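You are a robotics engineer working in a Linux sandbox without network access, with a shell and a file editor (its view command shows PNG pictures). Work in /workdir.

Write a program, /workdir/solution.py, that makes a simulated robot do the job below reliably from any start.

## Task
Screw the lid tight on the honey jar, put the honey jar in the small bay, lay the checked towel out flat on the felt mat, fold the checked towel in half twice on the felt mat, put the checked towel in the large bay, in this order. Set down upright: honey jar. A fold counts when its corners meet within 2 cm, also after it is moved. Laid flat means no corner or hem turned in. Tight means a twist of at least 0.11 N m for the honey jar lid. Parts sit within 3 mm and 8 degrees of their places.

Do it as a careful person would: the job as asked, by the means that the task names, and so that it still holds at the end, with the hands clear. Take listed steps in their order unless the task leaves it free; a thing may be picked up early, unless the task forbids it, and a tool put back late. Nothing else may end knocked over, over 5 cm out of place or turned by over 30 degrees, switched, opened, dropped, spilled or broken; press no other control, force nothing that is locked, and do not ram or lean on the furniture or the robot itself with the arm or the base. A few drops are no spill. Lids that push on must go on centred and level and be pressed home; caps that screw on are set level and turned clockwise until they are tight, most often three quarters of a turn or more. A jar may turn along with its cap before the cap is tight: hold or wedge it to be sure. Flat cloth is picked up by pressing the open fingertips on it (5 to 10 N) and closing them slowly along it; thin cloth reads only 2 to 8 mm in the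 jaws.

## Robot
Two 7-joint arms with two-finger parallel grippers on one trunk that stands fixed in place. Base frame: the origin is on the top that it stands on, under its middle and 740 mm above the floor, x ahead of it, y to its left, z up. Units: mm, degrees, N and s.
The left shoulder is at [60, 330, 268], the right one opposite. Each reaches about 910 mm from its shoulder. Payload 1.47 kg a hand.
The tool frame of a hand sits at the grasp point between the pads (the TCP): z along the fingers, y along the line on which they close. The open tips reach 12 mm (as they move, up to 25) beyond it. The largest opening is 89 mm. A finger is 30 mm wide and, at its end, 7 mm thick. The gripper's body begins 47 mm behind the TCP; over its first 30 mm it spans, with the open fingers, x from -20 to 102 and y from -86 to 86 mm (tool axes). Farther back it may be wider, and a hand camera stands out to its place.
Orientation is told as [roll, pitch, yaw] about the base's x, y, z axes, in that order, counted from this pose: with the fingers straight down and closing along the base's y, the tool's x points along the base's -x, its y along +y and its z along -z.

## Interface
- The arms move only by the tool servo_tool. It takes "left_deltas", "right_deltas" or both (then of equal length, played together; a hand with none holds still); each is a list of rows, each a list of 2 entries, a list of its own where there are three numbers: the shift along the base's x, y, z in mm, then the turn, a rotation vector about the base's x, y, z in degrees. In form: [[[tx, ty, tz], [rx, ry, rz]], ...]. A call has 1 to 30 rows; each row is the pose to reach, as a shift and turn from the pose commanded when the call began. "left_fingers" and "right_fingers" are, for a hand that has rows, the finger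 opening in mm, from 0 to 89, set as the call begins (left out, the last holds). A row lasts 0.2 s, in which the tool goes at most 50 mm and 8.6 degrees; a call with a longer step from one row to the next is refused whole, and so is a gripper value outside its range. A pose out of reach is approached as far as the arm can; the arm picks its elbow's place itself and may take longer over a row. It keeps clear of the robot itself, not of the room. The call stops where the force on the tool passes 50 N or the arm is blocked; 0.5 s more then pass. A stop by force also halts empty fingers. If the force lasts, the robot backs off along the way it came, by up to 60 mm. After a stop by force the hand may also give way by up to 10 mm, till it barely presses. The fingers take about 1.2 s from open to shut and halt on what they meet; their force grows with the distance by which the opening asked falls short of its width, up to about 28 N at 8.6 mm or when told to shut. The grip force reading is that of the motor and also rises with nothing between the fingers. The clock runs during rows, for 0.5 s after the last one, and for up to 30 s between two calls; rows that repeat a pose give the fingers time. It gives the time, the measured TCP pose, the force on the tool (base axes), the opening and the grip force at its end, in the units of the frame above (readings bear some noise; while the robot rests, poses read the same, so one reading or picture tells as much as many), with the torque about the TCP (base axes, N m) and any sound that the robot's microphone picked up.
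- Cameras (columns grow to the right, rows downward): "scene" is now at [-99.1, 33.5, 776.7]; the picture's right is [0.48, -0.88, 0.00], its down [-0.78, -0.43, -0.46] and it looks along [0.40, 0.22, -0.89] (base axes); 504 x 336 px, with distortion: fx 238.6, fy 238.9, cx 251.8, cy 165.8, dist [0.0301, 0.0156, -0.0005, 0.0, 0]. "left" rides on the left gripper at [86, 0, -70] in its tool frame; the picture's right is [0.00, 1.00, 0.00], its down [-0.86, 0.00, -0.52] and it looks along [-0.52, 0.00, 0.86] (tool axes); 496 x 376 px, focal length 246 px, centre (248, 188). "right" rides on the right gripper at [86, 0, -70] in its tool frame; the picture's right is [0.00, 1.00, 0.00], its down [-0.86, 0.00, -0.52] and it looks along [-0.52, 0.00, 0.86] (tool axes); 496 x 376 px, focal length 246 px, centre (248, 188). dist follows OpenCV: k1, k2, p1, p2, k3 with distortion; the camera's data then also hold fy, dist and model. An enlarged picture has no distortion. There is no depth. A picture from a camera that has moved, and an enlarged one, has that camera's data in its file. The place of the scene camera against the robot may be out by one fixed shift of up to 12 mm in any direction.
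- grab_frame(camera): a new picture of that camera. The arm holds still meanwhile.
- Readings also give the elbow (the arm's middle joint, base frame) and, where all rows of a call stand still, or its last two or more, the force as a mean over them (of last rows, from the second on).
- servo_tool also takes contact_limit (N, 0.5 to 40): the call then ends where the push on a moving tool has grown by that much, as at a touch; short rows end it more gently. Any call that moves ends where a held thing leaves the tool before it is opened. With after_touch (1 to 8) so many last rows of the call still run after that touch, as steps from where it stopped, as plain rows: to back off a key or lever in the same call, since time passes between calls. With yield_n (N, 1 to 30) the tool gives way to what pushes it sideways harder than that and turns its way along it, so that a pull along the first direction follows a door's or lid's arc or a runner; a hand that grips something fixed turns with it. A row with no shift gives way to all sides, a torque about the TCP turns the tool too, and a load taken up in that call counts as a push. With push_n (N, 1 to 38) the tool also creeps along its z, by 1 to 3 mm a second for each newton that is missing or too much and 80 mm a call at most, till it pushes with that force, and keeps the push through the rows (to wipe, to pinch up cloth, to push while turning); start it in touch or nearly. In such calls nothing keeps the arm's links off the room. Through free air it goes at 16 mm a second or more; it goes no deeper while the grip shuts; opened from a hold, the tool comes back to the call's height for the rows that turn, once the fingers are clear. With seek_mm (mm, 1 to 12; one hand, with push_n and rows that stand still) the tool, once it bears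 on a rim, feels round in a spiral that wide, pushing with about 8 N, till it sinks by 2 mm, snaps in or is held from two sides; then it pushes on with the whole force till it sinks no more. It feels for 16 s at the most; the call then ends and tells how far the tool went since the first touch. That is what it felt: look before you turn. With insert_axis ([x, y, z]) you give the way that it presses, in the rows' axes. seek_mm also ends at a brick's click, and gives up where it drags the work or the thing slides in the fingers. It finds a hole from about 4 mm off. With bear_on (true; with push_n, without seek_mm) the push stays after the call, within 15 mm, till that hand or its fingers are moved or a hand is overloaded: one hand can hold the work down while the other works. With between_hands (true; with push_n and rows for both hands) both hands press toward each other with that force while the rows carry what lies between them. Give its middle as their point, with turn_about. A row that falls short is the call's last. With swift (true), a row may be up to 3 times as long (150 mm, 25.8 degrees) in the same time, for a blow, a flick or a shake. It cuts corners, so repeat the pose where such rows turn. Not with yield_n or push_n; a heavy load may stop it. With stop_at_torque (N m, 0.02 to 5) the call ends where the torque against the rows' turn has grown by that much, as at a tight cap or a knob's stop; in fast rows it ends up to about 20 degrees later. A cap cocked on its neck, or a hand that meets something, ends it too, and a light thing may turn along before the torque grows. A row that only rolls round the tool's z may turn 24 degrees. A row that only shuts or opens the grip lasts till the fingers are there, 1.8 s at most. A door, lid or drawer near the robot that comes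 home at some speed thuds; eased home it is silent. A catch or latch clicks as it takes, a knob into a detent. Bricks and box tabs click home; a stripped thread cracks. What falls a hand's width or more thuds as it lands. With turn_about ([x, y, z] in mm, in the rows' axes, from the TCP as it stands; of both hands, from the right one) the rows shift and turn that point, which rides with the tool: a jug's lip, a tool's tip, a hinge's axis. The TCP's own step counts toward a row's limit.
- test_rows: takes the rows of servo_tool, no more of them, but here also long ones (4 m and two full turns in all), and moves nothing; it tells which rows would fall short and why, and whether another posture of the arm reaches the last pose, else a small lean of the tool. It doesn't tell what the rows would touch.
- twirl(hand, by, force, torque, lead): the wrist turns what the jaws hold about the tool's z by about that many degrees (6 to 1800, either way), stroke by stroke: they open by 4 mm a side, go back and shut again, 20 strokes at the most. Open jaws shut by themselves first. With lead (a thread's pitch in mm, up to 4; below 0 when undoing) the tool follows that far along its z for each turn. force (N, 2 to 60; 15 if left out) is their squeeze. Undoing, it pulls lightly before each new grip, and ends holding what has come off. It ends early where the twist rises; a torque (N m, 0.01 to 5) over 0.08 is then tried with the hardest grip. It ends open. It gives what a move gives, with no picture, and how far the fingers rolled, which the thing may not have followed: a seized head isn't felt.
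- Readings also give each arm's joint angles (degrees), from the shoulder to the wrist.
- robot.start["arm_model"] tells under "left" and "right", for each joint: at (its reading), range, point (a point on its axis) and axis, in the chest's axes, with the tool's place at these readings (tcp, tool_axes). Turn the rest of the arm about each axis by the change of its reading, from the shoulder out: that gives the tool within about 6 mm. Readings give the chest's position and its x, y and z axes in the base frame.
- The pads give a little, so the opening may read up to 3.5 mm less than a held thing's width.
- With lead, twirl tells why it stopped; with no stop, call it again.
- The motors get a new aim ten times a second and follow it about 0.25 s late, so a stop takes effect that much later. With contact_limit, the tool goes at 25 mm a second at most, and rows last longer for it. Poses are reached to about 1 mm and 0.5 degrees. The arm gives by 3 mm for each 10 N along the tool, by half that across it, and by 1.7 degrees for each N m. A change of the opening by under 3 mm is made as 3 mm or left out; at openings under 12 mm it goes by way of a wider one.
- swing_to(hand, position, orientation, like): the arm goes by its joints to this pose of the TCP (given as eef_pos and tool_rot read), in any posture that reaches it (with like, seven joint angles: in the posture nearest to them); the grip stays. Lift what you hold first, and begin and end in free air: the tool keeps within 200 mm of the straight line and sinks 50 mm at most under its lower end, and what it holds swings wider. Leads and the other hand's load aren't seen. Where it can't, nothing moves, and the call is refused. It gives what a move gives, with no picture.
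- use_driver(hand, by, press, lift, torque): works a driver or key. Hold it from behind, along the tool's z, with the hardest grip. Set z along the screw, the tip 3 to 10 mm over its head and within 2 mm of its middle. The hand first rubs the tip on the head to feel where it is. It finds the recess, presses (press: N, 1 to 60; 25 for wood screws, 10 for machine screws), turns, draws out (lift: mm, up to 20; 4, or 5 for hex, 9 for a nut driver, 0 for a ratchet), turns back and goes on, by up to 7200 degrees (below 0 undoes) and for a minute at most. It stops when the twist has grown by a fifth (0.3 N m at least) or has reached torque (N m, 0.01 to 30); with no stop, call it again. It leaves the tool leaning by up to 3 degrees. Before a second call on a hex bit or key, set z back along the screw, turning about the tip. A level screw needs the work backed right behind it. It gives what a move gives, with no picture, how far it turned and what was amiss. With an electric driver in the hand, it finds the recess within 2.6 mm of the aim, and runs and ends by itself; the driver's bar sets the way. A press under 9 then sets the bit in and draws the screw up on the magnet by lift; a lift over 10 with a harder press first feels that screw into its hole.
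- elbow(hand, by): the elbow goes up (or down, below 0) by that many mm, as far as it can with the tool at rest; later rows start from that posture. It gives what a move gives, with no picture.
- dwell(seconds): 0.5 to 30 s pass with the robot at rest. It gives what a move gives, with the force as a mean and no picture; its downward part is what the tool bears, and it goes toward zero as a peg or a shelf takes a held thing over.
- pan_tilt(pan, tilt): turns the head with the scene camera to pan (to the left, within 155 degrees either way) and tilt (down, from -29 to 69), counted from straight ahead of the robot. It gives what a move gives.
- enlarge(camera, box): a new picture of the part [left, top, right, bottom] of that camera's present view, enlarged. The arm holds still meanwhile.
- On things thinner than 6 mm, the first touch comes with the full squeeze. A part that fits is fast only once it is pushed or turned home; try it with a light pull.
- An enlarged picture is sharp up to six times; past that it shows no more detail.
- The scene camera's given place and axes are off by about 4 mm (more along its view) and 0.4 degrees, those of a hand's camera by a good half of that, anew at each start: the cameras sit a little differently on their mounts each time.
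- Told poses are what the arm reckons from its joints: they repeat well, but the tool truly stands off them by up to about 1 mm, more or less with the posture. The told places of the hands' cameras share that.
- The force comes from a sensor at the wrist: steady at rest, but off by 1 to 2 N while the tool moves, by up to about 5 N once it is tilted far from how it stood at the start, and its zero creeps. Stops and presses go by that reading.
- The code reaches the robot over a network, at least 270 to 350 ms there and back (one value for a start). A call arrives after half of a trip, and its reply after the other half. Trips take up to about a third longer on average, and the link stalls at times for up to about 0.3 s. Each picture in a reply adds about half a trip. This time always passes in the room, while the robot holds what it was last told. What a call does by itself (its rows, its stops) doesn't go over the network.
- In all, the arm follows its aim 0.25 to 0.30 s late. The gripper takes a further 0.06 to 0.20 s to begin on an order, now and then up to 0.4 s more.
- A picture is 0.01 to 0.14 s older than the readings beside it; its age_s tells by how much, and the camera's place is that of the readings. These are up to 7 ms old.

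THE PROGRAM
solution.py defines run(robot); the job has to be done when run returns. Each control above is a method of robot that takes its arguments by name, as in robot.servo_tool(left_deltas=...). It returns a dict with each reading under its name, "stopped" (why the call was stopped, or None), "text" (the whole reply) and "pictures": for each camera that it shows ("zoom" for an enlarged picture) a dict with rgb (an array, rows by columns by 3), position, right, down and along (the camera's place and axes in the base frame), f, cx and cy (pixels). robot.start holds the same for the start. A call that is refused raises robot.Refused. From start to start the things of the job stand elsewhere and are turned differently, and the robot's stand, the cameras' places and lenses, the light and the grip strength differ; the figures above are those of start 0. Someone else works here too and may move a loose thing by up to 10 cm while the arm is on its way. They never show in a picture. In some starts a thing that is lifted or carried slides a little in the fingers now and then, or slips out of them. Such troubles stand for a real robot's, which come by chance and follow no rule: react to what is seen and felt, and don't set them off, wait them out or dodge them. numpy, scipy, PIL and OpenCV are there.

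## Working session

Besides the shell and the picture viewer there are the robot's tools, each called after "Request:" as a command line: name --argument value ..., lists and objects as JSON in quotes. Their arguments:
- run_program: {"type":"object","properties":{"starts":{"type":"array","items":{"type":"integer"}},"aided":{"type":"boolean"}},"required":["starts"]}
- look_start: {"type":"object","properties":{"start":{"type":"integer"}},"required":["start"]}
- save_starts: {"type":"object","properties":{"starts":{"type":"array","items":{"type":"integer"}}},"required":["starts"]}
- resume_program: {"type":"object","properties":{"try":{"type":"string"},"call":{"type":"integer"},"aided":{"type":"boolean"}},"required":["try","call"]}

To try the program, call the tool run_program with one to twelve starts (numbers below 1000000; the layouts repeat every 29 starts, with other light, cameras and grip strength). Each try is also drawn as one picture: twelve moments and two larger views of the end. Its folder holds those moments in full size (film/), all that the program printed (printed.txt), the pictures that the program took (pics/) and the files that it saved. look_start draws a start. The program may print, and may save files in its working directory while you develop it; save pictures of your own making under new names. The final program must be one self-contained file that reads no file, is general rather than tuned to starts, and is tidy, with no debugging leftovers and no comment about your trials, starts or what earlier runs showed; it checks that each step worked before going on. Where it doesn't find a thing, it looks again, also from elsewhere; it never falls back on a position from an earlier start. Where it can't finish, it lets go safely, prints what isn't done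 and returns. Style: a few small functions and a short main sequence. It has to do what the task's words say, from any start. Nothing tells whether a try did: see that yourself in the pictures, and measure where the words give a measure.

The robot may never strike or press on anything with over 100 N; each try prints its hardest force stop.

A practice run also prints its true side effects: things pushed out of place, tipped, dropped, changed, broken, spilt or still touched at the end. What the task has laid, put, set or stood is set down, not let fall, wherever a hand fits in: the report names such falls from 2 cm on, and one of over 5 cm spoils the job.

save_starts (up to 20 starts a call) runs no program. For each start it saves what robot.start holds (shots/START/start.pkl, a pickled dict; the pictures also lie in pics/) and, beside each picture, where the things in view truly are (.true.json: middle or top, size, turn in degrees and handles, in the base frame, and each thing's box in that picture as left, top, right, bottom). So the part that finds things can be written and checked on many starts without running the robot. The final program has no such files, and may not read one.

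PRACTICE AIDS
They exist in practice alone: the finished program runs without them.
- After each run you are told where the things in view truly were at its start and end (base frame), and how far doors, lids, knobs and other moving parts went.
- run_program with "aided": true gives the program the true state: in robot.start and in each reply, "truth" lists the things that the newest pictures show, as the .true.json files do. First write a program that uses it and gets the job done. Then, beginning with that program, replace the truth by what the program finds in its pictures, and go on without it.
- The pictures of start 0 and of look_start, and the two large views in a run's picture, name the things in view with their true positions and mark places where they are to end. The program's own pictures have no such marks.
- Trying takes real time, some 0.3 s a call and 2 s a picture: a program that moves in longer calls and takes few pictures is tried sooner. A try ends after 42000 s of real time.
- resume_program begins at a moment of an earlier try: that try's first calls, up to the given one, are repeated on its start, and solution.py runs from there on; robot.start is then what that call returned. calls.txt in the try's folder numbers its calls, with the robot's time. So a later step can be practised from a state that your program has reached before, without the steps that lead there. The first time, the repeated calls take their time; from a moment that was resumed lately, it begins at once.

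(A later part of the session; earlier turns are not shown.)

```bash
cd /workdir && cat src/a_motion.py src/c_moves.py && cat tmp/sol_exp.py tmp/exp3.py tmp/exp.json tmp/batch.py tmp/batch.json
```

```text
"""Close the honey jar, stow it, then spread, fold and stow the checked towel."""
from contextlib import suppress

import cv2
import numpy as np
from scipy.spatial.transform import Rotation

HANDS = ("left", "right")
OTHER = {"left": "right", "right": "left"}
SIDE = {"left": 1, "right": -1}
SHOULDER = {hand: np.array([60.0, 330.0 * SIDE[hand], 268.0]) for hand in HANDS}
UPPER_ARM, FOREARM, WRIST_OFFSET, HAND_LENGTH = 297.6, 351.0, 76.0, 247.0
FINGER_REACH, FINGER_HALF_WIDTH = 24.5, 15.0
FINGERS_DOWN = np.diag([-1.0, 1.0, -1.0])
AHEAD, LEFTWARD = np.eye(2)
OPEN = 89
PEDESTALS = [(SHOULDER[hand][:2], 67, 0, 340) for hand in HANDS] + [(np.array([15.0, 0.0]), 85, 0, 340)]
FINGER_IN_VIEW = np.array([[0, 376], [0, 325], [55, 305], [118, 216], [158, 216], [170, 275], [145, 376]])
FINGER_END_IN_VIEW = np.array([[102, 270], [126, 233], [139.5, 233], [145.5, 236], [155, 275]])

LID_WIDTH, LID_HEIGHT, LID_ON_JAR, JAR_HEIGHT = 49.0, 12.0, 65.5, 62.0
TOWEL_SIZE = (325.0, 452.0)
LAYER, RIM = 1.5, 2.5
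MAT_SIZE, MAT_TOP = (410.0, 550.0), 3.0
TRAY_SIZE, TRAY_HEIGHT, TRAY_FLOOR = (400.0, 244.0), 40.0, 6.0
TRAY_DIVIDER, SMALL_BAY, LARGE_BAY = 107.0, 152.0, -45.0


class Trouble(Exception):
    """A step did not work."""


# ---------------------------------------------------------------- poses
# A pose is [x, y, z, tilt about x, tilt about y, yaw]: the hand points down,
# turns by the yaw, and is then tilted by that rotation vector.

def unit(v):
    return np.asarray(v, float) / max(np.linalg.norm(v), 1e-9)


def heading(v):
    return np.degrees(np.arctan2(v[1], v[0]))


def direction(angle):
    return np.array([np.cos(np.radians(angle)), np.sin(np.radians(angle))])


def bearing(hand, point):
    return heading(np.asarray(point[:2]) - SHOULDER[hand][:2])


def radius(hand, point):
    return np.linalg.norm(np.asarray(point[:2]) - SHOULDER[hand][:2])


def rotation(pose):
    tilt = Rotation.from_rotvec([pose[3], pose[4], 0], degrees=True)
    return tilt * Rotation.from_euler("z", pose[5], degrees=True)


def tool_axes(pose):
    return rotation(pose).as_matrix() @ FINGERS_DOWN


def as_pose(point, turn, about):
    """The pose for this rotation, with the yaw counted nearest to `about`."""
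    up = turn.apply([0, 0, 1])
    tilt = Rotation.from_rotvec(unit(np.cross([0, 0, 1], up)) * np.arccos(np.clip(up[2], -1, 1)))
    yaw = heading((tilt.inv() * turn).apply([1, 0, 0]))
    return np.array([*point, *tilt.as_rotvec(degrees=True)[:2], about + (yaw - about + 180) % 360 - 180])


def swivel(pose, pivot, target, turn=(0, 0, 0)):
    """The pose turned about the pivot by a rotation vector, and shifted so that the pivot comes to the target."""
    spin = Rotation.from_rotvec(turn, degrees=True)
    return as_pose(target + spin.apply(pose[:3] - pivot), spin * rotation(pose), pose[5] + turn[2])


def placed(pose, xy=None, z=None):
    """The pose moved to another place or height, turned as before."""
    pose = np.array(pose, float)
    if xy is not None:
        pose[:2] = xy[:2]
    if z is not None:
        pose[2] = z
    return pose


def across(v):
    return np.array([-v[1], v[0]])


def yaw_along(line, about):
    """The yaw nearest to `about` at which the fingers close across the line."""
    return about + (heading(line) - about + 90) % 180 - 90


def reach(hand, point, yaw, axis=None, lean=0):
    """A pose at the point, tilted about the axis no further from `lean` than the arm needs.

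    The wrist must be neither too near the shoulder nor too far from it, and the
    elbow must stay ahead of the wall behind the robot.
    """
    out = np.append(direction(bearing(hand, point)), 0)
    axis = np.array([out[1], -out[0], 0]) if axis is None else np.append(axis[:2], 0)
    angles = np.arange(-60.0, 61.0)
    along = Rotation.from_rotvec(np.outer(angles, axis), degrees=True).apply([0, 0, -1])
    offset = out - (along @ out)[:, None] * along
    offset /= np.linalg.norm(offset, axis=1, keepdims=True)
    wrist = np.asarray(point) - HAND_LENGTH * along - WRIST_OFFSET * offset - SHOULDER[hand]
    span, level = np.linalg.norm(wrist, axis=1), np.hypot(wrist[:, 0], wrist[:, 1])
    bend = np.arccos(np.clip((UPPER_ARM**2 + span**2 - FOREARM**2) / (2 * UPPER_ARM * span), -1, 1))
    rise = np.arctan2(wrist[:, 2], level) + bend
    elbow_x = SHOULDER[hand][0] + UPPER_ARM * np.cos(rise) * wrist[:, 0] / np.maximum(level, 1)
    strain = np.maximum(0, 165 - span) + np.maximum(0, span - 620) + np.maximum(0, -55 - elbow_x)
    strain += np.maximum(0, 100 - wrist @ out)
    angle = angles[np.argmin(strain + 0.05 * np.abs(angles - lean))]
    return np.array([*point, *(angle * axis[:2]), yaw], float)


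def touching_point(pose):
    """Where on the finger ends, in the tool's axes, a hand in this pose bears on the table."""
    slant = np.clip(tool_axes(pose)[2, 0] / 0.3, -1, 1)
    return np.array([-0.6 * FINGER_HALF_WIDTH * slant, 0, FINGER_REACH])


def tip_offset(pose, point=None):
    """From the TCP to that point of the finger ends, taken at their lowest height."""
    axes = tool_axes(pose)
    offset = axes @ (touching_point(pose) if point is None else point)
    offset[2] = FINGER_REACH * axes[2, 2] - FINGER_HALF_WIDTH * abs(axes[2, 0])
    return offset


def tips_at(pose, xy, z, point=None):
    """The pose shifted so that the finger ends come to this place and height."""
    return np.append(np.append(xy, z) - tip_offset(pose, point), pose[3:])


def leaning(xy, toward, lean, yaw, z=MAT_TOP + LAYER):
    """The pose with the wrist leaning that way, in which the lower corners of the finger ends come to this place."""
    pose = np.array([0, 0, 0, *(lean * across(toward)), yaw], float)
    return tips_at(pose, xy, z, [-FINGER_HALF_WIDTH * np.sign(tool_axes(pose)[2, 0]), 0, FINGER_REACH])


# ---------------------------------------------------------------- the robot

class Rig:
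    """The robot with its latest readings, moved by absolute poses."""

    def __init__(self, robot):
        self.robot = robot
        self.state = dict(robot.start)
        self.taken = {}  # hand: the pose in which it took the jar or the lid
        self.pinched = {}  # hand: the point of its finger ends that holds the towel
        self.camera_shifts = {hand: [] for hand in HANDS}

    def call(self, name, **args):
        try:
            reply = getattr(self.robot, name)(**args)
        except self.robot.Refused as refusal:
            raise Trouble(f"{name} was refused: {refusal}")
        self.state.update(reply)
        return reply

    def read(self, hand, name):
        return np.array(self.state[f"{hand}_{name}"], float)

    def width(self, hand):
        return self.state[f"{hand}_gripper_width"]

    def pose(self, hand):
        point = self.read(hand, "eef_pos")
        wound = bearing(hand, point) + 180 + SIDE[hand] * self.read(hand, "joint angles")[6]
        return as_pose(point, Rotation.from_euler("xyz", self.read(hand, "tool_rot"), degrees=True), wound)

    def move(self, ways, fingers=None, step=45, turn=8, rest=0, may_stop=False, **options):
        """Take each hand through its list of poses, in step with the other."""
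        rows = {hand: [self.pose(hand)] for hand in ways}
        for goals in zip(*ways.values()):
            gaps = [goal - rows[hand][-1] for hand, goal in zip(ways, goals)]
            count = max(max(np.linalg.norm(g[:3]) / step, np.linalg.norm(g[3:]) / turn) for g in gaps)
            for hand, goal in zip(ways, goals):
                rows[hand] += list(np.linspace(rows[hand][-1], goal, int(count) + 2)[1:])
        for hand in ways:
            rows[hand] += rows[hand][-1:] * rest
        for first in range(0, len(next(iter(rows.values()))) - 1, 30):
            args = {f"{hand}_fingers": width for hand, width in (fingers or {}).items()}
            for hand in ways:
                base, *poses = rows[hand][first:first + 31]
                args[f"{hand}_deltas"] = [self.row(base, pose) for pose in poses]
            stopped = self.call("servo_tool", **args, **options)["stopped"]
            if stopped and not may_stop:
                raise Trouble(stopped)
            if stopped:
                return stopped
        return None

    @staticmethod
    def row(base, pose):
        turn = (rotation(pose) * rotation(base).inv()).as_rotvec(degrees=True)
        return [(pose[:3] - base[:3]).tolist(), turn.tolist()]

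    def go(self, hand, *poses, fingers=None, **options):
        return self.move({hand: poses}, None if fingers is None else {hand: fingers}, **options)

    def grip(self, hands, width, rows=1, **options):
        """Set the opening with the hands at rest."""
        for hand in hands:
            options[f"{hand}_deltas"] = [[[0, 0, 0], [0, 0, 0]]] * rows
            options[f"{hand}_fingers"] = width
        self.call("servo_tool", **options)

    def swing(self, hand, pose, like=None):
        """Go to the pose by the joints, ending with the elbow up unless told otherwise."""
        angle = bearing(hand, pose)
        like = like or [-SIDE[hand] * angle, 0, 0, 130, 0, 60, SIDE[hand] * (pose[5] - angle - 180)]
        reply = self.call("swing_to", hand=hand, position=pose[:3].tolist(), like=[float(a) for a in like],
                          orientation=rotation(pose).as_euler("xyz", degrees=True).tolist())
        if reply["stopped"]:
            raise Trouble(reply["stopped"])

    def picture(self, hand):
        """What the hand's camera sees, with the camera's place set right by the sight of the fingers."""
        picture = self.call("grab_frame", camera=hand)["pictures"][hand]
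        shifts = self.camera_shifts[hand]
        if self.width(hand) > OPEN - 1.5 and len(shifts) < 5:
            shifts.append(camera_shift(picture))
        error = np.median(shifts or [[0, 0, 0]], axis=0) @ np.array([picture[axis] for axis in ("right", "down", "along")])
        fingers = [FINGER_IN_VIEW, FINGER_IN_VIEW * [-1, 1] + [picture["rgb"].shape[1], 0]]
        return dict(picture, position=picture["position"] + error, fingers=fingers)

    def overview(self):
        """The table between the arms, as the head sees it."""
        self.call("pan_tilt", pan=0, tilt=60)
        return dict(self.call("enlarge", camera="scene", box=[156, 102, 348, 230])["pictures"]["zoom"], fingers=[])
# ---------------------------------------------------------------- getting about

CLEAR_HEIGHT = 140


def withdraw(rig, hand):
    """Draw the hand back along its fingers until it is above the things on the table."""
    pose = rig.pose(hand)
    back = -tool_axes(pose)[:, 2]
    if pose[2] < CLEAR_HEIGHT - 10:
        rig.go(hand, pose + np.append(back * (CLEAR_HEIGHT - pose[2]) / max(back[2], 0.7), [0, 0, 0]))


def travel(rig, hand, pose):
    """Bring the empty hand, wide open, to a pose above the table."""
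    withdraw(rig, hand)
    gap = pose - rig.pose(hand)
    if np.linalg.norm(gap[:3]) < 200 and np.linalg.norm(gap[3:]) < 50:
        rig.go(hand, pose, fingers=OPEN)
        return
    try:
        rig.swing(hand, pose)
    except Trouble:
        here = rig.pose(hand)
        rig.go(hand, reach(hand, [*(SHOULDER[hand][:2] + 400 * direction(bearing(hand, here))), 250], here[5]))
        rig.swing(hand, pose)
    if rig.width(hand) < OPEN - 2:
        rig.grip([hand], OPEN)


def park(rig, hand):
    point = [340, 580 * SIDE[hand], 250]
    if np.linalg.norm(rig.pose(hand)[:3] - point) > 20:
        travel(rig, hand, reach(hand, point, bearing(hand, point) + 180))


def look(rig, hand, xy, z, yaw=None):
    travel(rig, hand, reach(hand, [*xy[:2], z], bearing(hand, xy) + 180 if yaw is None else yaw))
    return rig.picture(hand)


def search(rig, hand, name, finder, viewpoints):
    """Look from one viewpoint after another until the finder sees the thing."""
    for x, y, z, yaw in viewpoints:
        found = finder(look(rig, hand, (x, y), z, yaw))
        if found is not None:
            return found
    raise Trouble(f"the {name} was not found")


def lower(rig, hand, pose, force):
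    """Go gently to the pose or to the first touch, and tell the height reached."""
    rig.go(hand, pose, contact_limit=force, may_stop=True)
    return rig.pose(hand)[2]


def survey(rig):
    """Find the mat and the tray."""
    park(rig, "right")
    mat = search(rig, "left", "felt mat", find_mat,
                 [(440, 160, 430, 180), (400, 60, 430, 180), (460, 260, 430, 180), (330, 0, 430, 130)])
    return Table(mat, locate_tray(rig, mat.at(10, 425)))


def locate_tray(rig, near):
    shifts = [(120, 0, 400, 180), (160, -60, 430, 180), (60, 60, 400, 230), (100, -150, 430, 150)]
    return search(rig, "left", "tray", find_tray, np.add(shifts, [*near, 0, 0]))
import sys,os,traceback,time;sys.path.insert(0,'/workdir');sys.path.insert(0,'/workdir/tmp')
import dev, numpy as np
def run(robot):
    M=dev.load();spy=dev.Spy(robot);rig=M.Rig(spy)
    M.print=lambda *a:(print(*a),spy.log('>>>',*a))
    print(time.strftime('%T'))
    import exp3
    try:exp3.go(M,rig,spy)
    except M.Trouble as t:M.print('TROUBLE',t,[f.name for f in traceback.extract_tb(t.__traceback__)][1:])
    print(time.strftime('%T'))
import numpy as np,json,os
MATS={'59':(265,110),'65':(265,110),'63':(315,160),'80':(315,260),'78':(315,110),'58':(265,210)}
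def go(M,rig,spy):
    s=os.getcwd().split('start')[-1].split('_')[0];c=MATS[s]
    cfg=json.load(open('/workdir/tmp/exp.json'));M.VARIANT.update(cfg);M.print('VARIANT',M.VARIANT)
    box=lambda c,size:M.Box([np.array(c[:2])+np.array(size)/2*[a,b] for a in(1,-1) for b in(1,-1)])
    table=M.Table(box(c,M.MAT_SIZE),box(np.add(c,[10,425]),M.TRAY_SIZE))
    for h in M.HANDS:rig.pinched[h]=M.touching_point(rig.pose(h))
    span=M.span_of(rig);crease=table.brink+cfg.get('jut',M.JUT)-M.STRIP_DEPTH
    M.carry_edge(rig,[[crease+70,M.STRIP_MIDDLE,30],[crease,M.STRIP_MIDDLE,M.MAT_TOP+5]],span,step=25)
    def fold_lengthwise():
        middle=M.between_tips(rig)[:2];M.release(rig,M.HANDS,24);return middle
    middle=fold_lengthwise()
    if cfg.get('pics'):
        old=rig.move
        def move(ways,*a,**k):
            if len(ways)==2:
                for i in range(len(ways['left'])):
                    rig.picture('right');r=old({h:ways[h][i:i+1] for h in ways},*a,**k)
                return r
            return old(ways,*a,**k)
        rig.move=move
    packet=M.fold_across(rig,table,middle)
    if cfg.get('stow'):
        M.clamp_packet(rig,table,packet);M.lay_in_bay(rig,table.tray)
{"slack":45,"pics":1}
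import sys,os,traceback,time;sys.path.insert(0,'/workdir');sys.path.insert(0,'/workdir/tmp')
import dev, numpy as np, json
def run(robot):
    cfg=json.load(open('/workdir/tmp/batch.json'))
    M=dev.load();spy=dev.Spy(robot,limit=cfg['minutes']*60)
    M.print=lambda *a:(print(*a) if str(a[0]).startswith(('TROUBLE','The job','Not done')) else None,spy.log('>>>',*a))
    M.VARIANT.update(cfg['variants'].get(os.getcwd().split('start')[-1],{}));M.print('VARIANT',M.VARIANT)
    R=[];init=M.Rig.__init__
    def init2(s,r):init(s,r);R.append(s)
    M.Rig.__init__=init2
    old=M.check_packet
    def closeup(outline,place):
        if outline is not None and cfg.get('closeup'):
            rig=R[0];b=M.Box(outline)
            c=b.centre+([55,-90] if 'mat' in place else [-70,50])
            p=M.look(rig,'left',c+[25,0],190,180)
            def px(q):
                r=np.array([*q,10])-p['position'];d=r@p['along'];return np.array([r@p['right']/d*p['f']+p['cx'],r@p['down']/d*p['f']+p['cy']])
            u=px(b.centre+([80,-110] if 'mat' in place else [-110,75]));u=np.clip(u,[62,47],[434,329])
            rig.call('enlarge',camera='left',box=[int(v) for v in(*(u-[62,47]),*(u+[62,47]))])
        return old(outline,place)
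    M.check_packet=closeup
    try:M.run(spy)
    except dev.Late:M.print('TROUBLE late')
{"minutes": 42, "variants": {"58": {}, "59": {"bias": -11}, "60": {"hook": 30}, "62": {"bias": -11, "hook": 30}, "63": {}, "65": {"bias": -11, "drop": 24}, "67": {"hook": 30}, "78": {"bias": -11, "hook": 30}, "80": {"drop": 24}, "81": {"bias": -11}, "82": {"hook": 30, "last": -40}, "83": {"bias": -3, "hook": 30, "last": -40}}, "closeup": 1}
```

```bash
cd /workdir && cat tmp/f5.py && python3 tmp/f5.py 075 | cut -c1-170 | head -150
```

```text
import sys,glob,os,numpy as np,itertools;sys.path.insert(0,'/workdir/tmp')
from f3 import calls_of
run=sys.argv[1];only=sys.argv[2:]
spread=lambda C:max(np.linalg.norm(a-b) for a,b in itertools.combinations(C,2))
for d in sorted(glob.glob(f'/workdir/runs/{run}_start*')):
    if only and d.split('start')[-1] not in only:continue
    calls=calls_of(d)
    I=[k for k,c in enumerate(calls) if 'release<fold_lengthwise' in c['h']]
    J=[k for k,c in enumerate(calls) if any(n.startswith('side') for n in c['notes']) and I and k>I[0] and 'see_side' in c['h'] and any(n.startswith('packet on') for x in calls[k-9:k] for n in x['notes'])]
    for j in J:
        i=max(k for k in I if k<j)
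        C0=calls[i]['C'];order=sorted(range(4),key=lambda k:(-(C0[k,1]>C0[:,1].mean()).astype(int),-C0[k,2]))
        print('==',d.split('start')[-1]);last=None
        for c in calls[j:j+45]:
            X=c['C'][order]
            if last is None or np.abs(X-last).max()>3 or c['notes']:print(c['h'].split()[0],c['h'].split()[4][:9],str(X.tolist()).replace(' ',''),'S=%.0f'%spread(X),'top',c['top'],str(c['w']).replace(' ','').replace("'",''),*[n[:12] for n in c['notes']]);last=X
            if any(n.startswith(('packet in','fold_and')) for n in c['notes']):break
== 58
#246 look<see_ [[479,29,4],[457,4,6],[502,27,6],[492,15,4]] S=51 top 31 {} side [array(
#253 nip<pinch [[478,29,4],[455,4,6],[497,26,8],[489,15,5]] S=47 top 26 {r:(4.7,[313,217,34])}
#255 clamp_pac [[477,35,4],[454,11,6],[495,35,8],[488,23,6]] S=48 top 84 {r:(2.7,[314,201,92])}
#263 travel<pa [[477,35,4],[454,10,6],[495,35,8],[488,23,6]] S=48 top 45 {r:(21.4,[340,-580,250])} TROUBLE late
== 59
#203 look<see_ [[475,-50,12],[451,-67,16],[488,-52,2],[486,-51,1]] S=42 top 32 {} side [array(
#210 nip<pinch [[471,-43,18],[448,-60,14],[485,-46,8],[484,-45,8]] S=40 top 39 {r:(3.8,[308,120,32])}
#212 clamp_pac [[472,-37,19],[450,-56,12],[486,-38,10],[484,-39,9]] S=40 top 92 {r:(3.5,[311,106,91])}
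#215 clamp_pac [[471,-33,19],[450,-52,11],[486,-32,10],[485,-34,10]] S=41 top 91 {l:(69.4,[399,113,49])}
#222 clamp_pac [[471,-43,17],[448,-60,12],[485,-43,8],[483,-44,7]] S=41 top 65 {l:(3.8,[398,113,49])}
#223 clamp_pac [[471,-43,17],[448,-60,12],[485,-43,8],[483,-44,7]] S=41 top 65 {} clamp 3.8
#224 carry<cla [[451,49,112],[434,21,100],[417,-9,92],[453,48,118]] S=72 top 335 {l:(3.8,[423,17,315])} fold_and_sto
== 63
#215 look<see_ [[482,-3,4],[481,-6,5],[487,-9,10],[487,-18,7]] S=16 top 33 {} side [array(
#222 nip<pinch [[482,-2,4],[480,-4,5],[479,-2,12],[480,-13,8]] S=12 top 41 {r:(3.6,[323,178,34])}
#224 clamp_pac [[481,4,4],[480,2,5],[479,4,12],[480,-7,8]] S=12 top 97 {r:(3.2,[323,164,95])}
#235 clamp_pac [[481,4,4],[479,2,5],[478,6,11],[479,-7,8]] S=13 top 65 {} clamp 8.8
#236 carry<cla [[469,107,123],[469,104,121],[472,85,124],[482,96,113]] S=22 top 335 {l:(4.0,[423,60,315])}
#237 lay_in_ba [[60,657,110],[63,657,107],[84,655,106],[75,669,96]] S=24 top 319 {l:(3.6,[96,600,299])}
#240 lay_in_ba [[184,665,10],[188,668,9],[191,638,7],[177,674,7]] S=39 top 79 {l:(3.6,[341,600,58])} TROUBLE late
== 65
#203 look<see_ [[474,-63,4],[472,-66,5],[493,-50,10],[486,-64,2]] S=27 top 25 {} side [array(
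#210 nip<pinch [[472,-62,4],[470,-65,5],[482,-48,14],[478,-62,5]] S=23 top 26 {r:(7.0,[325,140,34])}
#211 rise<nip [[467,-58,4],[465,-60,6],[458,-44,15],[455,-57,8]] S=20 top 35 {r:(3.3,[323,140,44])}
#212 clamp_pac [[468,-52,4],[465,-54,6],[457,-38,15],[455,-51,8]] S=21 top 85 {r:(3.3,[324,127,94])}
#223 clamp_pac [[468,-52,4],[465,-55,6],[457,-38,15],[455,-51,8]] S=21 top 63 {} clamp 4.4
#224 carry<cla [[458,39,114],[464,15,97],[456,3,138],[462,14,122]] S=43 top 331 {l:(4.4,[414,14,314])}
#225 lay_in_ba [[35,600,99],[58,599,81],[67,593,124],[56,599,107]] S=44 top 316 {l:(4.1,[47,551,300])}
#226 lay_in_ba [[29,601,99],[51,598,81],[63,593,123],[51,599,107]] S=44 top 316 {}
#228 lay_in_ba [[144,629,7],[118,617,7],[192,590,7],[160,599,7]] S=79 top 66 {l:(4.4,[292,549,49])}
#240 closeup<l [[143,630,7],[117,617,7],[192,590,7],[159,600,7]] S=80 top 35 {} packet in th fold_and_sto
== 67
#232 look<see_ [[443,-15,4],[443,-17,6],[460,-16,7],[460,-21,4]] S=18 top 34 {} side [array(
#239 nip<pinch [[438,-14,4],[437,-14,5],[454,-6,7],[453,-15,4]] S=19 top 47 {r:(4.1,[311,193,31])}
#240 rise<nip [[439,-13,4],[438,-14,5],[453,-4,7],[453,-13,4]] S=18 top 54 {r:(4.1,[311,192,42])} TROUBLE late
== 78
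#235 look<see_ [[449,-78,7],[455,-79,6],[486,-61,4],[492,-51,4]] S=51 top 27 {} side [array(
#242 nip<pinch [[442,-71,7],[447,-73,6],[473,-53,4],[480,-45,4]] S=46 top 31 {r:(3.9,[316,136,33])}
#244 clamp_pac [[442,-66,7],[448,-69,6],[473,-48,4],[479,-39,4]] S=46 top 89 {r:(3.6,[318,124,94])}
#247 clamp_pac [[442,-62,7],[447,-68,6],[472,-43,4],[478,-35,4]] S=45 top 89 {l:(69.9,[400,104,50])}
#255 clamp_pac [[442,-62,7],[447,-68,6],[472,-44,4],[478,-36,4]] S=45 top 74 {} clamp 3.6
#256 carry<cla [[451,18,117],[448,17,109],[477,7,136],[475,5,139]] S=42 top 348 {l:(3.6,[403,6,314])}
#257 lay_in_ba [[87,597,102],[87,590,93],[100,622,121],[102,621,124]] S=46 top 332 {l:(3.6,[96,550,300])}
#259 lay_in_ba [[86,598,103],[87,591,94],[100,622,121],[102,621,124]] S=45 top 332 {} TROUBLE late
== 80
#211 look<see_ [[481,43,4],[476,24,4],[499,26,7],[501,26,4]] S=26 top 30 {} side [array(
#218 nip<pinch [[480,44,4],[473,29,4],[488,33,9],[491,32,4]] S=18 top 34 {r:(3.4,[315,209,32])}
#220 clamp_pac [[480,46,4],[474,37,4],[487,43,9],[491,42,5]] S=18 top 89 {r:(3.0,[315,195,92])}
#223 clamp_pac [[480,46,4],[474,37,4],[486,49,10],[490,45,7]] S=18 top 87 {l:(69.9,[401,193,50])}
#231 clamp_pac [[480,46,4],[474,37,4],[486,49,10],[490,44,7]] S=18 top 69 {} clamp 8.4
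#232 carry<cla [[474,115,130],[470,113,126],[431,78,113],[490,115,143]] S=76 top 338 {l:(4.6,[415,95,315])}
#233 lay_in_ba [[85,759,116],[87,758,112],[111,713,97],[89,781,129]] S=78 top 323 {l:(4.2,[96,698,300])}
#234 lay_in_ba [[80,758,115],[83,757,111],[109,713,97],[86,780,129]] S=78 top 322 {}
#236 lay_in_ba [[188,769,9],[188,766,7],[182,702,7],[207,776,7]] S=78 top 72 {l:(4.2,[341,698,49])}
#248 closeup<l [[190,771,9],[188,766,7],[182,702,7],[207,776,7]] S=78 top 36 {} packet in th fold_and_sto
== 82
#232 look<see_ [[472,-18,4],[450,-29,13],[497,0,1],[490,-13,1]] S=57 top 25 {} side [array(
#239 nip<pinch [[470,-16,4],[448,-27,13],[490,2,2],[483,-10,2]] S=52 top 28 {r:(3.9,[316,190,33])}
#241 clamp_pac [[470,-6,4],[448,-18,13],[489,13,4],[483,0,2]] S=52 top 84 {r:(3.5,[315,177,94])}
#249 travel<pa [[469,-6,4],[447,-18,13],[489,12,4],[483,0,2]] S=52 top 47 {r:(21.4,[341,-580,250])} TROUBLE late
== 83
#251 look<see_ [[459,-65,4],[445,-68,6],[486,-60,3],[479,-69,3]] S=42 top 30 {} side [array(
#258 nip<pinch [[453,-64,4],[439,-66,6],[473,-52,4],[466,-61,4]] S=37 top 34 {r:(4.3,[315,141,33])}
#260 clamp_pac [[454,-58,4],[440,-60,6],[473,-44,4],[467,-53,4]] S=37 top 86 {r:(4.0,[314,128,92])}
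#261 clamp_pac [[454,-58,4],[440,-60,6],[473,-44,4],[466,-53,4]] S=37 top 85 {l:(69.6,[397,173,56])} TROUBLE late
```

```bash
cd /workdir && cat src/e_cloth.py src/f_towel.py
```

```text
# ---------------------------------------------------------------- handling cloth

PINCH_OPENING, PINCH_FORCE, PAD_INSET = 44, 7, 12
TIP_MIDDLE = np.array([0, 0, FINGER_REACH])
LANE = 320
VARIANT = {}


def see_towel(rig, table):
    """The outline of the whole towel, seen from high above the mat."""
    park(rig, "right")
    shifts = [(140, -40, 410, 180), (150, -200, 430, 170), (60, 60, 410, 200)]
    finder = lambda picture: find_towel(picture, table, table.mat.at(0, -100), 550)
    return search(rig, "left", "towel", finder, np.add(shifts, [*table.mat.centre, 0, 0]))


def see_bay(rig, tray):
    return find_in_bay(look(rig, "left", tray.at(LARGE_BAY + 80, 0), 240, 180), tray)


def see_tip(rig, hand, table, near, toward):
    """Hover by the towel's furthest point that way until it is seen close to the hand; give the outline there."""
    for _ in range(5):
        spot = near + direction(bearing(hand, near)) * max(30, 290 - radius(hand, near))
        spot = np.maximum(spot * [1, SIDE[hand]], [230, -220]) * [1, SIDE[hand]]
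        outline = find_towel(look(rig, hand, spot, 220), table, near, 190)
        tip = near - 110 * unit(toward) if outline is None else tip_of(outline, toward)[0]
        if np.linalg.norm(tip - near) < 75:
            return outline
        near = tip
    raise Trouble("no corner of the towel was found")


def holding(hand, point, yaw, pinched=None, axis=None):
    """A pose with the finger ends at the point, turned to the yaw as far as the wrist allows."""
    yaw = np.clip(yaw, bearing(hand, point) + 15, bearing(hand, point) + 345)
    return tips_at(reach(hand, np.add(point, [0, 0, FINGER_REACH]), yaw, axis), point[:2], point[2], pinched)


def pinching(hand, xy, closing, about=None):
    """The pose in which both finger ends lie on cloth at this place and close that way."""
    yaw = yaw_along(across(closing), bearing(hand, xy) + 180 if about is None else about)
    return holding(hand, [*xy, MAT_TOP + LAYER], yaw, axis=closing)


def tips(rig, hand):
    pose = rig.pose(hand)
    return pose[:3] + tip_offset(pose, rig.pinched[hand])


def between_tips(rig):
    return (tips(rig, "left") + tips(rig, "right")) / 2


def span_of(rig):
    return np.linalg.norm(tips(rig, "left") - tips(rig, "right"))


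def press(rig, hand, low, opening, force):
    """Come down from above with this opening and bear on the cloth."""
    if np.linalg.norm(low[:2] - rig.pose(hand)[:2]) > 200:
        travel(rig, hand, placed(low, z=CLEAR_HEIGHT))
    rig.go(hand, placed(low, z=low[2] + 75), fingers=opening)
    rig.go(hand, low, step=30)
    rig.grip([hand], opening, rows=3, push_n=force)


def rise(rig, hands, by):
    """Raise the hands, also past the stop that comes when cloth slides out of them."""
    goals = {hand: [rig.pose(hand) + [0, 0, by, 0, 0, 0]] for hand in hands}
    if rig.move(goals, step=25, may_stop=True):
        rig.move(goals, step=25, may_stop=True)


def nip(rig, hand):
    """Close the fingers along the cloth that they bear on; tell whether it then hangs on."""
    rig.grip([hand], 0, rows=2, push_n=PINCH_FORCE)
    rise(rig, [hand], 14)
    rig.pinched[hand] = touching_point(rig.pose(hand))
    if rig.width(hand) < 1.3:
        release(rig, [hand])
    return hand in rig.pinched


def pinch(rig, hand, low, opening=PINCH_OPENING):
    press(rig, hand, low, opening, PINCH_FORCE)
    return nip(rig, hand)


def release(rig, hands, opening=PINCH_OPENING):
    rig.grip(hands, opening, rows=3)
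    rise(rig, hands, 45)
    for hand in hands:
        rig.pinched.pop(hand, None)


def slip_off(rig, hand, opening=22, shift=None, step=20):
    """Open a little and slide the fingers off the cloth, back along themselves unless told otherwise."""
    rig.grip([hand], opening, rows=3)
    pose = rig.pose(hand)
    goal = pose + [*(-75 * tool_axes(pose)[:, 2] if shift is None else shift), 0, 0, 0]
    if rig.go(hand, goal, step=step, may_stop=True):
        rig.go(hand, goal, step=step, may_stop=True)
    del rig.pinched[hand]


def pinch_tip(rig, hand, table, near, toward, ridge):
    """Take hold of the towel's furthest point that way.

    The fingers close along one of its sides, since cloth that is pushed on the bias
    shears instead of buckling; a narrow tip is taken across.
    """
    for attempt in range(4):
        near, sides = tip_of(see_tip(rig, hand, table, near, toward), toward)
        opening = PINCH_OPENING + 6 * attempt
        closing, other = sorted(sides, key=lambda side: abs(side @ ridge))
        spot = near + closing * (opening / 2 + 9) + across(closing) * np.sign(across(closing) @ other) * PAD_INSET
        if closing @ other > 0.55 and attempt % 2 == 0:
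            closing, spot = across(unit(closing + other)), near + 30 * unit(closing + other)
        if pinch(rig, hand, pinching(hand, spot, closing), opening):
            return
    raise Trouble("the towel's corner could not be pinched")


def check_pinches(rig):
    for hand in rig.pinched:
        if rig.width(hand) < 0.7:
            raise Trouble(f"the towel slipped from the {hand} hand")


def carry(rig, ways, turn=0, **options):
    """Take the finger ends of each hand through its points, turning the hands meanwhile."""
    poses = {}
    for hand, points in ways.items():
        corners = np.array([tips(rig, hand), *points], float)
        shares = np.linspace(0, 1, 3 * len(points) + 1)[1:]
        path = np.stack([np.interp(shares, np.linspace(0, 1, len(corners)), column) for column in corners.T], -1)
        yaw = rig.pose(hand)[5]
        poses[hand] = [holding(hand, point, yaw + turn * share, rig.pinched[hand]) for point, share in zip(path, shares)]
    rig.move(poses, **options)
    check_pinches(rig)


def carry_edge(rig, middles, span, **options):
    """Carry the cloth with the hands side by side, the point between them passing through the middles."""
    turn = 90 - heading(tips(rig, "left") - tips(rig, "right"))
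    ways = {hand: [np.add(middle, [0, SIDE[hand] * span / 2, 0]) for middle in middles] for hand in HANDS}
    carry(rig, ways, turn, **options)


def hang_between(rig, middle, most):
    """Lift the cloth with both hands and draw them apart until it is taut; tell how far apart they got."""
    carry_edge(rig, [middle], min(span_of(rig), most) - 12)
    more = np.array([0, (most - span_of(rig)) / 2, 0, 0, 0, 0])
    rig.move({hand: [rig.pose(hand) + SIDE[hand] * more] for hand in HANDS}, contact_limit=2.5, may_stop=True)
    check_pinches(rig)
    print("span", span_of(rig))
    return span_of(rig)


def drop_end(rig, hand):
    carry(rig, {hand: [[*tips(rig, hand)[:2], 25]]})
    release(rig, [hand])


def put_towel_back(rig):
    """Leave the towel to one hand, which lowers it on the mat."""
    for hand in sorted(rig.pinched, key=rig.width):
        if len(rig.pinched) == 2 or rig.width(hand) < 0.7:
            release(rig, [hand])
            park(rig, hand)
    for hand in list(rig.pinched):
        park(rig, OTHER[hand])
        carry(rig, {hand: [[*tips(rig, hand)[:2], 330], [LANE, 200 * SIDE[hand], 450], [LANE, 60, 250], [LANE, 60 - 100 * SIDE[hand], 40]]})
        release(rig, [hand])
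# ---------------------------------------------------------------- spreading the towel

DIAGONAL_SPAN, LONG_EDGE_SPAN, SLIDE_FORCE = 455, 350, 9


def towel_place(table):
    """The middle of the flat towel's near edge: far out and to the right, clear of the left arm's foot."""
    ahead, left = table.mat.at(MAT_SIZE[0] / 2 - TOWEL_SIZE[0] - 10, (TOWEL_SIZE[1] - MAT_SIZE[1]) / 2 + 10)
    return np.array([max(ahead, 108), left])


def see_heap(rig, table):
    """The outline of the towel on the table, fetched back first if it lies badly folded in the bay."""
    with suppress(Trouble):
        return see_towel(rig, table)
    outline = see_bay(rig, table.tray)
    if outline is not None:
        pinch(rig, "left", pinching("left", outline.mean(0), AHEAD) + [0, 0, 12, 0, 0, 0], 60)
        put_towel_back(rig)
    return see_towel(rig, table)


def take_heap(rig, table):
    """Pinch the towel where it juts out most, or on its top if it is in layers there, and tell with which hand."""
    outline = see_heap(rig, table)
    middle, box = outline.mean(0), Box(outline)
    hand = "left" if middle[1] > -60 else "right"
    park(rig, OTHER[hand])
    handy = np.array([radius(hand, point) > 250 and point[0] < table.edge - 15 for point in outline])
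    point = outline[np.argmax(np.linalg.norm(outline - middle, axis=1) * handy)]
    if area(outline) < 0.85 * box.size.prod():
        pinch_tip(rig, hand, table, point, unit(point - middle), across(direction(bearing(hand, point))))
        if rig.width(hand) < 5:
            return hand
        release(rig, [hand])
    low = pinching(hand, 0.55 * point + 0.45 * middle, box.axes[1])
    if not pinch(rig, hand, placed(low, z=low[2] + 8), 60):
        raise Trouble("the towel could not be pinched")
    return hand


def take_tail(rig, hand, table):
    """Let the towel hang from one hand, draw it out along the table, and pinch its tail with the other."""
    side, top = SIDE[hand], np.array([LANE, -150 * SIDE[hand], 560])
    for short in (0, 230):
        turn = bearing(hand, top) + 180 + 45 * side - rig.pose(hand)[5]
        carry(rig, {hand: [[LANE, tips(rig, hand)[1] * 0.5, 330], top]}, turn, rest=4)
        carry(rig, {hand: [[LANE, (230 - 0.8 * short) * side, 270 - short / 3], [LANE, (490 - short) * side, 150 - short / 3]]})
        try:
            return pinch_tip(rig, OTHER[hand], table, np.array([LANE, 70.0 * side]), -side * LEFTWARD, LEFTWARD)
        except Trouble:
            park(rig, OTHER[hand])
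    raise Trouble("the towel's tail could not be taken")


def leave_to(rig, hand):
    """Let the towel that both hands hold hang from this one alone."""
    if tips(rig, hand)[2] < 100:
        x, y, _ = between_tips(rig)
        carry_edge(rig, [[(x + LANE + 40) / 2, y / 2, 200], [LANE + 40, 0, 320]], max(span_of(rig) - 12, 200))
    release(rig, [OTHER[hand]])
    park(rig, OTHER[hand])


def hold_diagonal(rig, table, hand):
    """End with two opposite corners in the hands: the tail of a freely hanging cloth is a corner."""
    for _ in range(4):
        take_tail(rig, hand, table)
        if span_of(rig) > 330 and hang_between(rig, [LANE + 40, 0, 320], DIAGONAL_SPAN + 15) > DIAGONAL_SPAN:
            return
        hand = OTHER[hand]
        leave_to(rig, hand)
    raise Trouble("the towel did not come untangled")


def hold_long_edge(rig, table):
    """Lay the towel down by its diagonal, so that both other corners show; tell which hand swapped to the upper one."""
    span, line = span_of(rig), table.edge - 250
    carry_edge(rig, [[line + 300, 0, 320], [line + 300, 0, 130]], span)
    carry_edge(rig, [[line + 60, 0, 70], [line - 20, 0, 40]], span, step=30)
    picture = rig.overview()
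    outline = find_towel(picture, table, (line + 150, 0), 180)
    if outline is None:
        raise Trouble("the towel's flaps were not seen")
    hand, tip = upper_flap(picture, outline)
    drop_end(rig, hand)
    pinch_tip(rig, hand, table, tip, np.array([1, 0.4 * SIDE[hand]]), unit(tip - tips(rig, OTHER[hand])[:2]))
    return hand


def lay_outward(rig, table):
    """Draw the towel out over the table until the held edge hangs over the far side; let go if it has unfolded."""
    y = towel_place(table)[1]
    span = hang_between(rig, [LANE, y, 310], TOWEL_SIZE[1] - 10) - 4
    if span < LONG_EDGE_SPAN:
        return False
    carry_edge(rig, [[215, y, 300]], span, rest=2)
    carry_edge(rig, [[345, y, 180], [table.edge + 45, y, 40]], span, step=30)
    outline = find_towel(rig.overview(), table, (table.edge - 150, y), 200)
    trails = [table.edge - np.min(outline[np.abs(outline[:, 1] - y - aside) < 10, 0], initial=table.edge)
              for aside in (-110, 0, 110)] if outline is not None else [0]
    print("trails", trails)
    if np.mean(trails) < 190 or min(trails) < 140:
        return False
    release(rig, HANDS)
    return True


def see_near_corners(rig, table, ahead):
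    """The corners of the towel's near edge, or None unless that edge lies out flat."""
    corners, missing = {}, []
    for hand in HANDS:
        near, toward = [ahead, towel_place(table)[1] + SIDE[hand] * TOWEL_SIZE[1] / 2], SIDE[hand] * LEFTWARD - AHEAD
        corners[hand], gap = corner_of(see_tip(rig, hand, table, np.array(near), toward), toward)
        missing.append(gap)
    print("near", corners, missing)
    return corners, max(missing) < 8 and abs(np.linalg.norm(corners["left"] - corners["right"]) - TOWEL_SIZE[1] - 8) < 17


def draw_in(rig, table, corners):
    """Press on the near corners and slide the towel in over the table's edge, which combs out the far ones."""
    goals = {}
    for hand in HANDS:
        goal = towel_place(table) + SIDE[hand] * (TOWEL_SIZE[1] / 2 + 3) * LEFTWARD
        goals[hand] = pinching(hand, goal + [30, -SIDE[hand] * 36], LEFTWARD)
        press(rig, hand, goals[hand] + [*(corners[hand] - goal), 0, 0, 0, 0], 30, 6)
    for share in (0, 1 / 4, 1 / 3, 1 / 2, 1):
        ways = {}
        for hand in HANDS:
            pose, spare = rig.pose(hand), rig.read(hand, "force")[2] - SLIDE_FORCE
            ways[hand] = [placed(pose + share * (goals[hand] - pose), z=pose[2] + np.clip(0.2 * spare, -1.5, 1.5))]
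        rig.move(ways, step=12)
    rise(rig, HANDS, 45)


def see_corners(rig, table):
    """The towel's corners by (far or near, left or right), and those of them at which it does not lie flat."""
    outline = see_towel(rig, table)
    found = {key: corner_of(outline, np.array(key)) for key in ((1, 1), (1, -1), (-1, -1), (-1, 1))}
    corners = {key: corner for key, (corner, _) in found.items()}
    points = np.array(list(corners.values()))
    sides = np.linalg.norm(points - np.roll(points, 1, 0), axis=1) - np.tile(TOWEL_SIZE, 2)
    print("flat", round(area(outline) / np.prod(TOWEL_SIZE), 3), sides, np.array([gap for _, gap in found.values()]))
    if area(outline) < np.prod(TOWEL_SIZE) or sides.min() < -9 or sides.max() > 28:
        return corners, list(corners)
    allowed = lambda key: 9 if key[0] > 0 else 19 if radius("left", corners[key]) < 85 else 13
    return corners, [key for key, (_, gap) in found.items() if gap > allowed(key)]


def stroke_corner(rig, hand, corner):
    """Sweep the shut fingers out over a far corner that is turned in, and press it flat."""
    outward = unit([1, SIDE[hand]])
    start, end = (pinching(hand, corner - inset * outward, outward) + [0, 0, 2, 0, 0, 0] for inset in (55, 9))
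    travel(rig, hand, placed(start, z=CLEAR_HEIGHT))
    rig.go(hand, placed(start, z=start[2] + 20), fingers=0, rest=2)
    rig.go(hand, start, end, step=10)
    rig.grip([hand], 0, rows=3, push_n=PINCH_FORCE)
    rise(rig, [hand], 45)


def smooth_out(rig, table):
    """Flatten the far corners if need be; tell where the corners are and whether the towel lies flat."""
    corners, faults = see_corners(rig, table)
    for _ in range(2):
        if not faults or min(faults)[0] < 0:
            break
        for hand in [hand for hand in HANDS if (1, SIDE[hand]) in faults]:
            stroke_corner(rig, hand, corners[1, SIDE[hand]])
        corners, faults = see_corners(rig, table)
    return corners, not faults


def spread(rig, table):
    """Lay the towel out flat on the mat, and tell where its corners are."""
    hand = take_heap(rig, table)
    for _ in range(4):
        hold_diagonal(rig, table, hand)
        hand = hold_long_edge(rig, table)
        for relaid in range(4):
            if not lay_outward(rig, table):
                break
            edge, smooth = see_near_corners(rig, table, table.edge - 215)
            ahead = -1
            if smooth:
                draw_in(rig, table, edge)
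                corners, flat = smooth_out(rig, table)
                if flat:
                    return corners
                edge, ahead = {side: corners[1, SIDE[side]] for side in HANDS}, 1
            for side in HANDS:
                pinch_tip(rig, side, table, edge[side], np.array([0.6 * ahead, SIDE[side]]), LEFTWARD)
        leave_to(rig, hand)
    raise Trouble("the towel does not lie flat")
```

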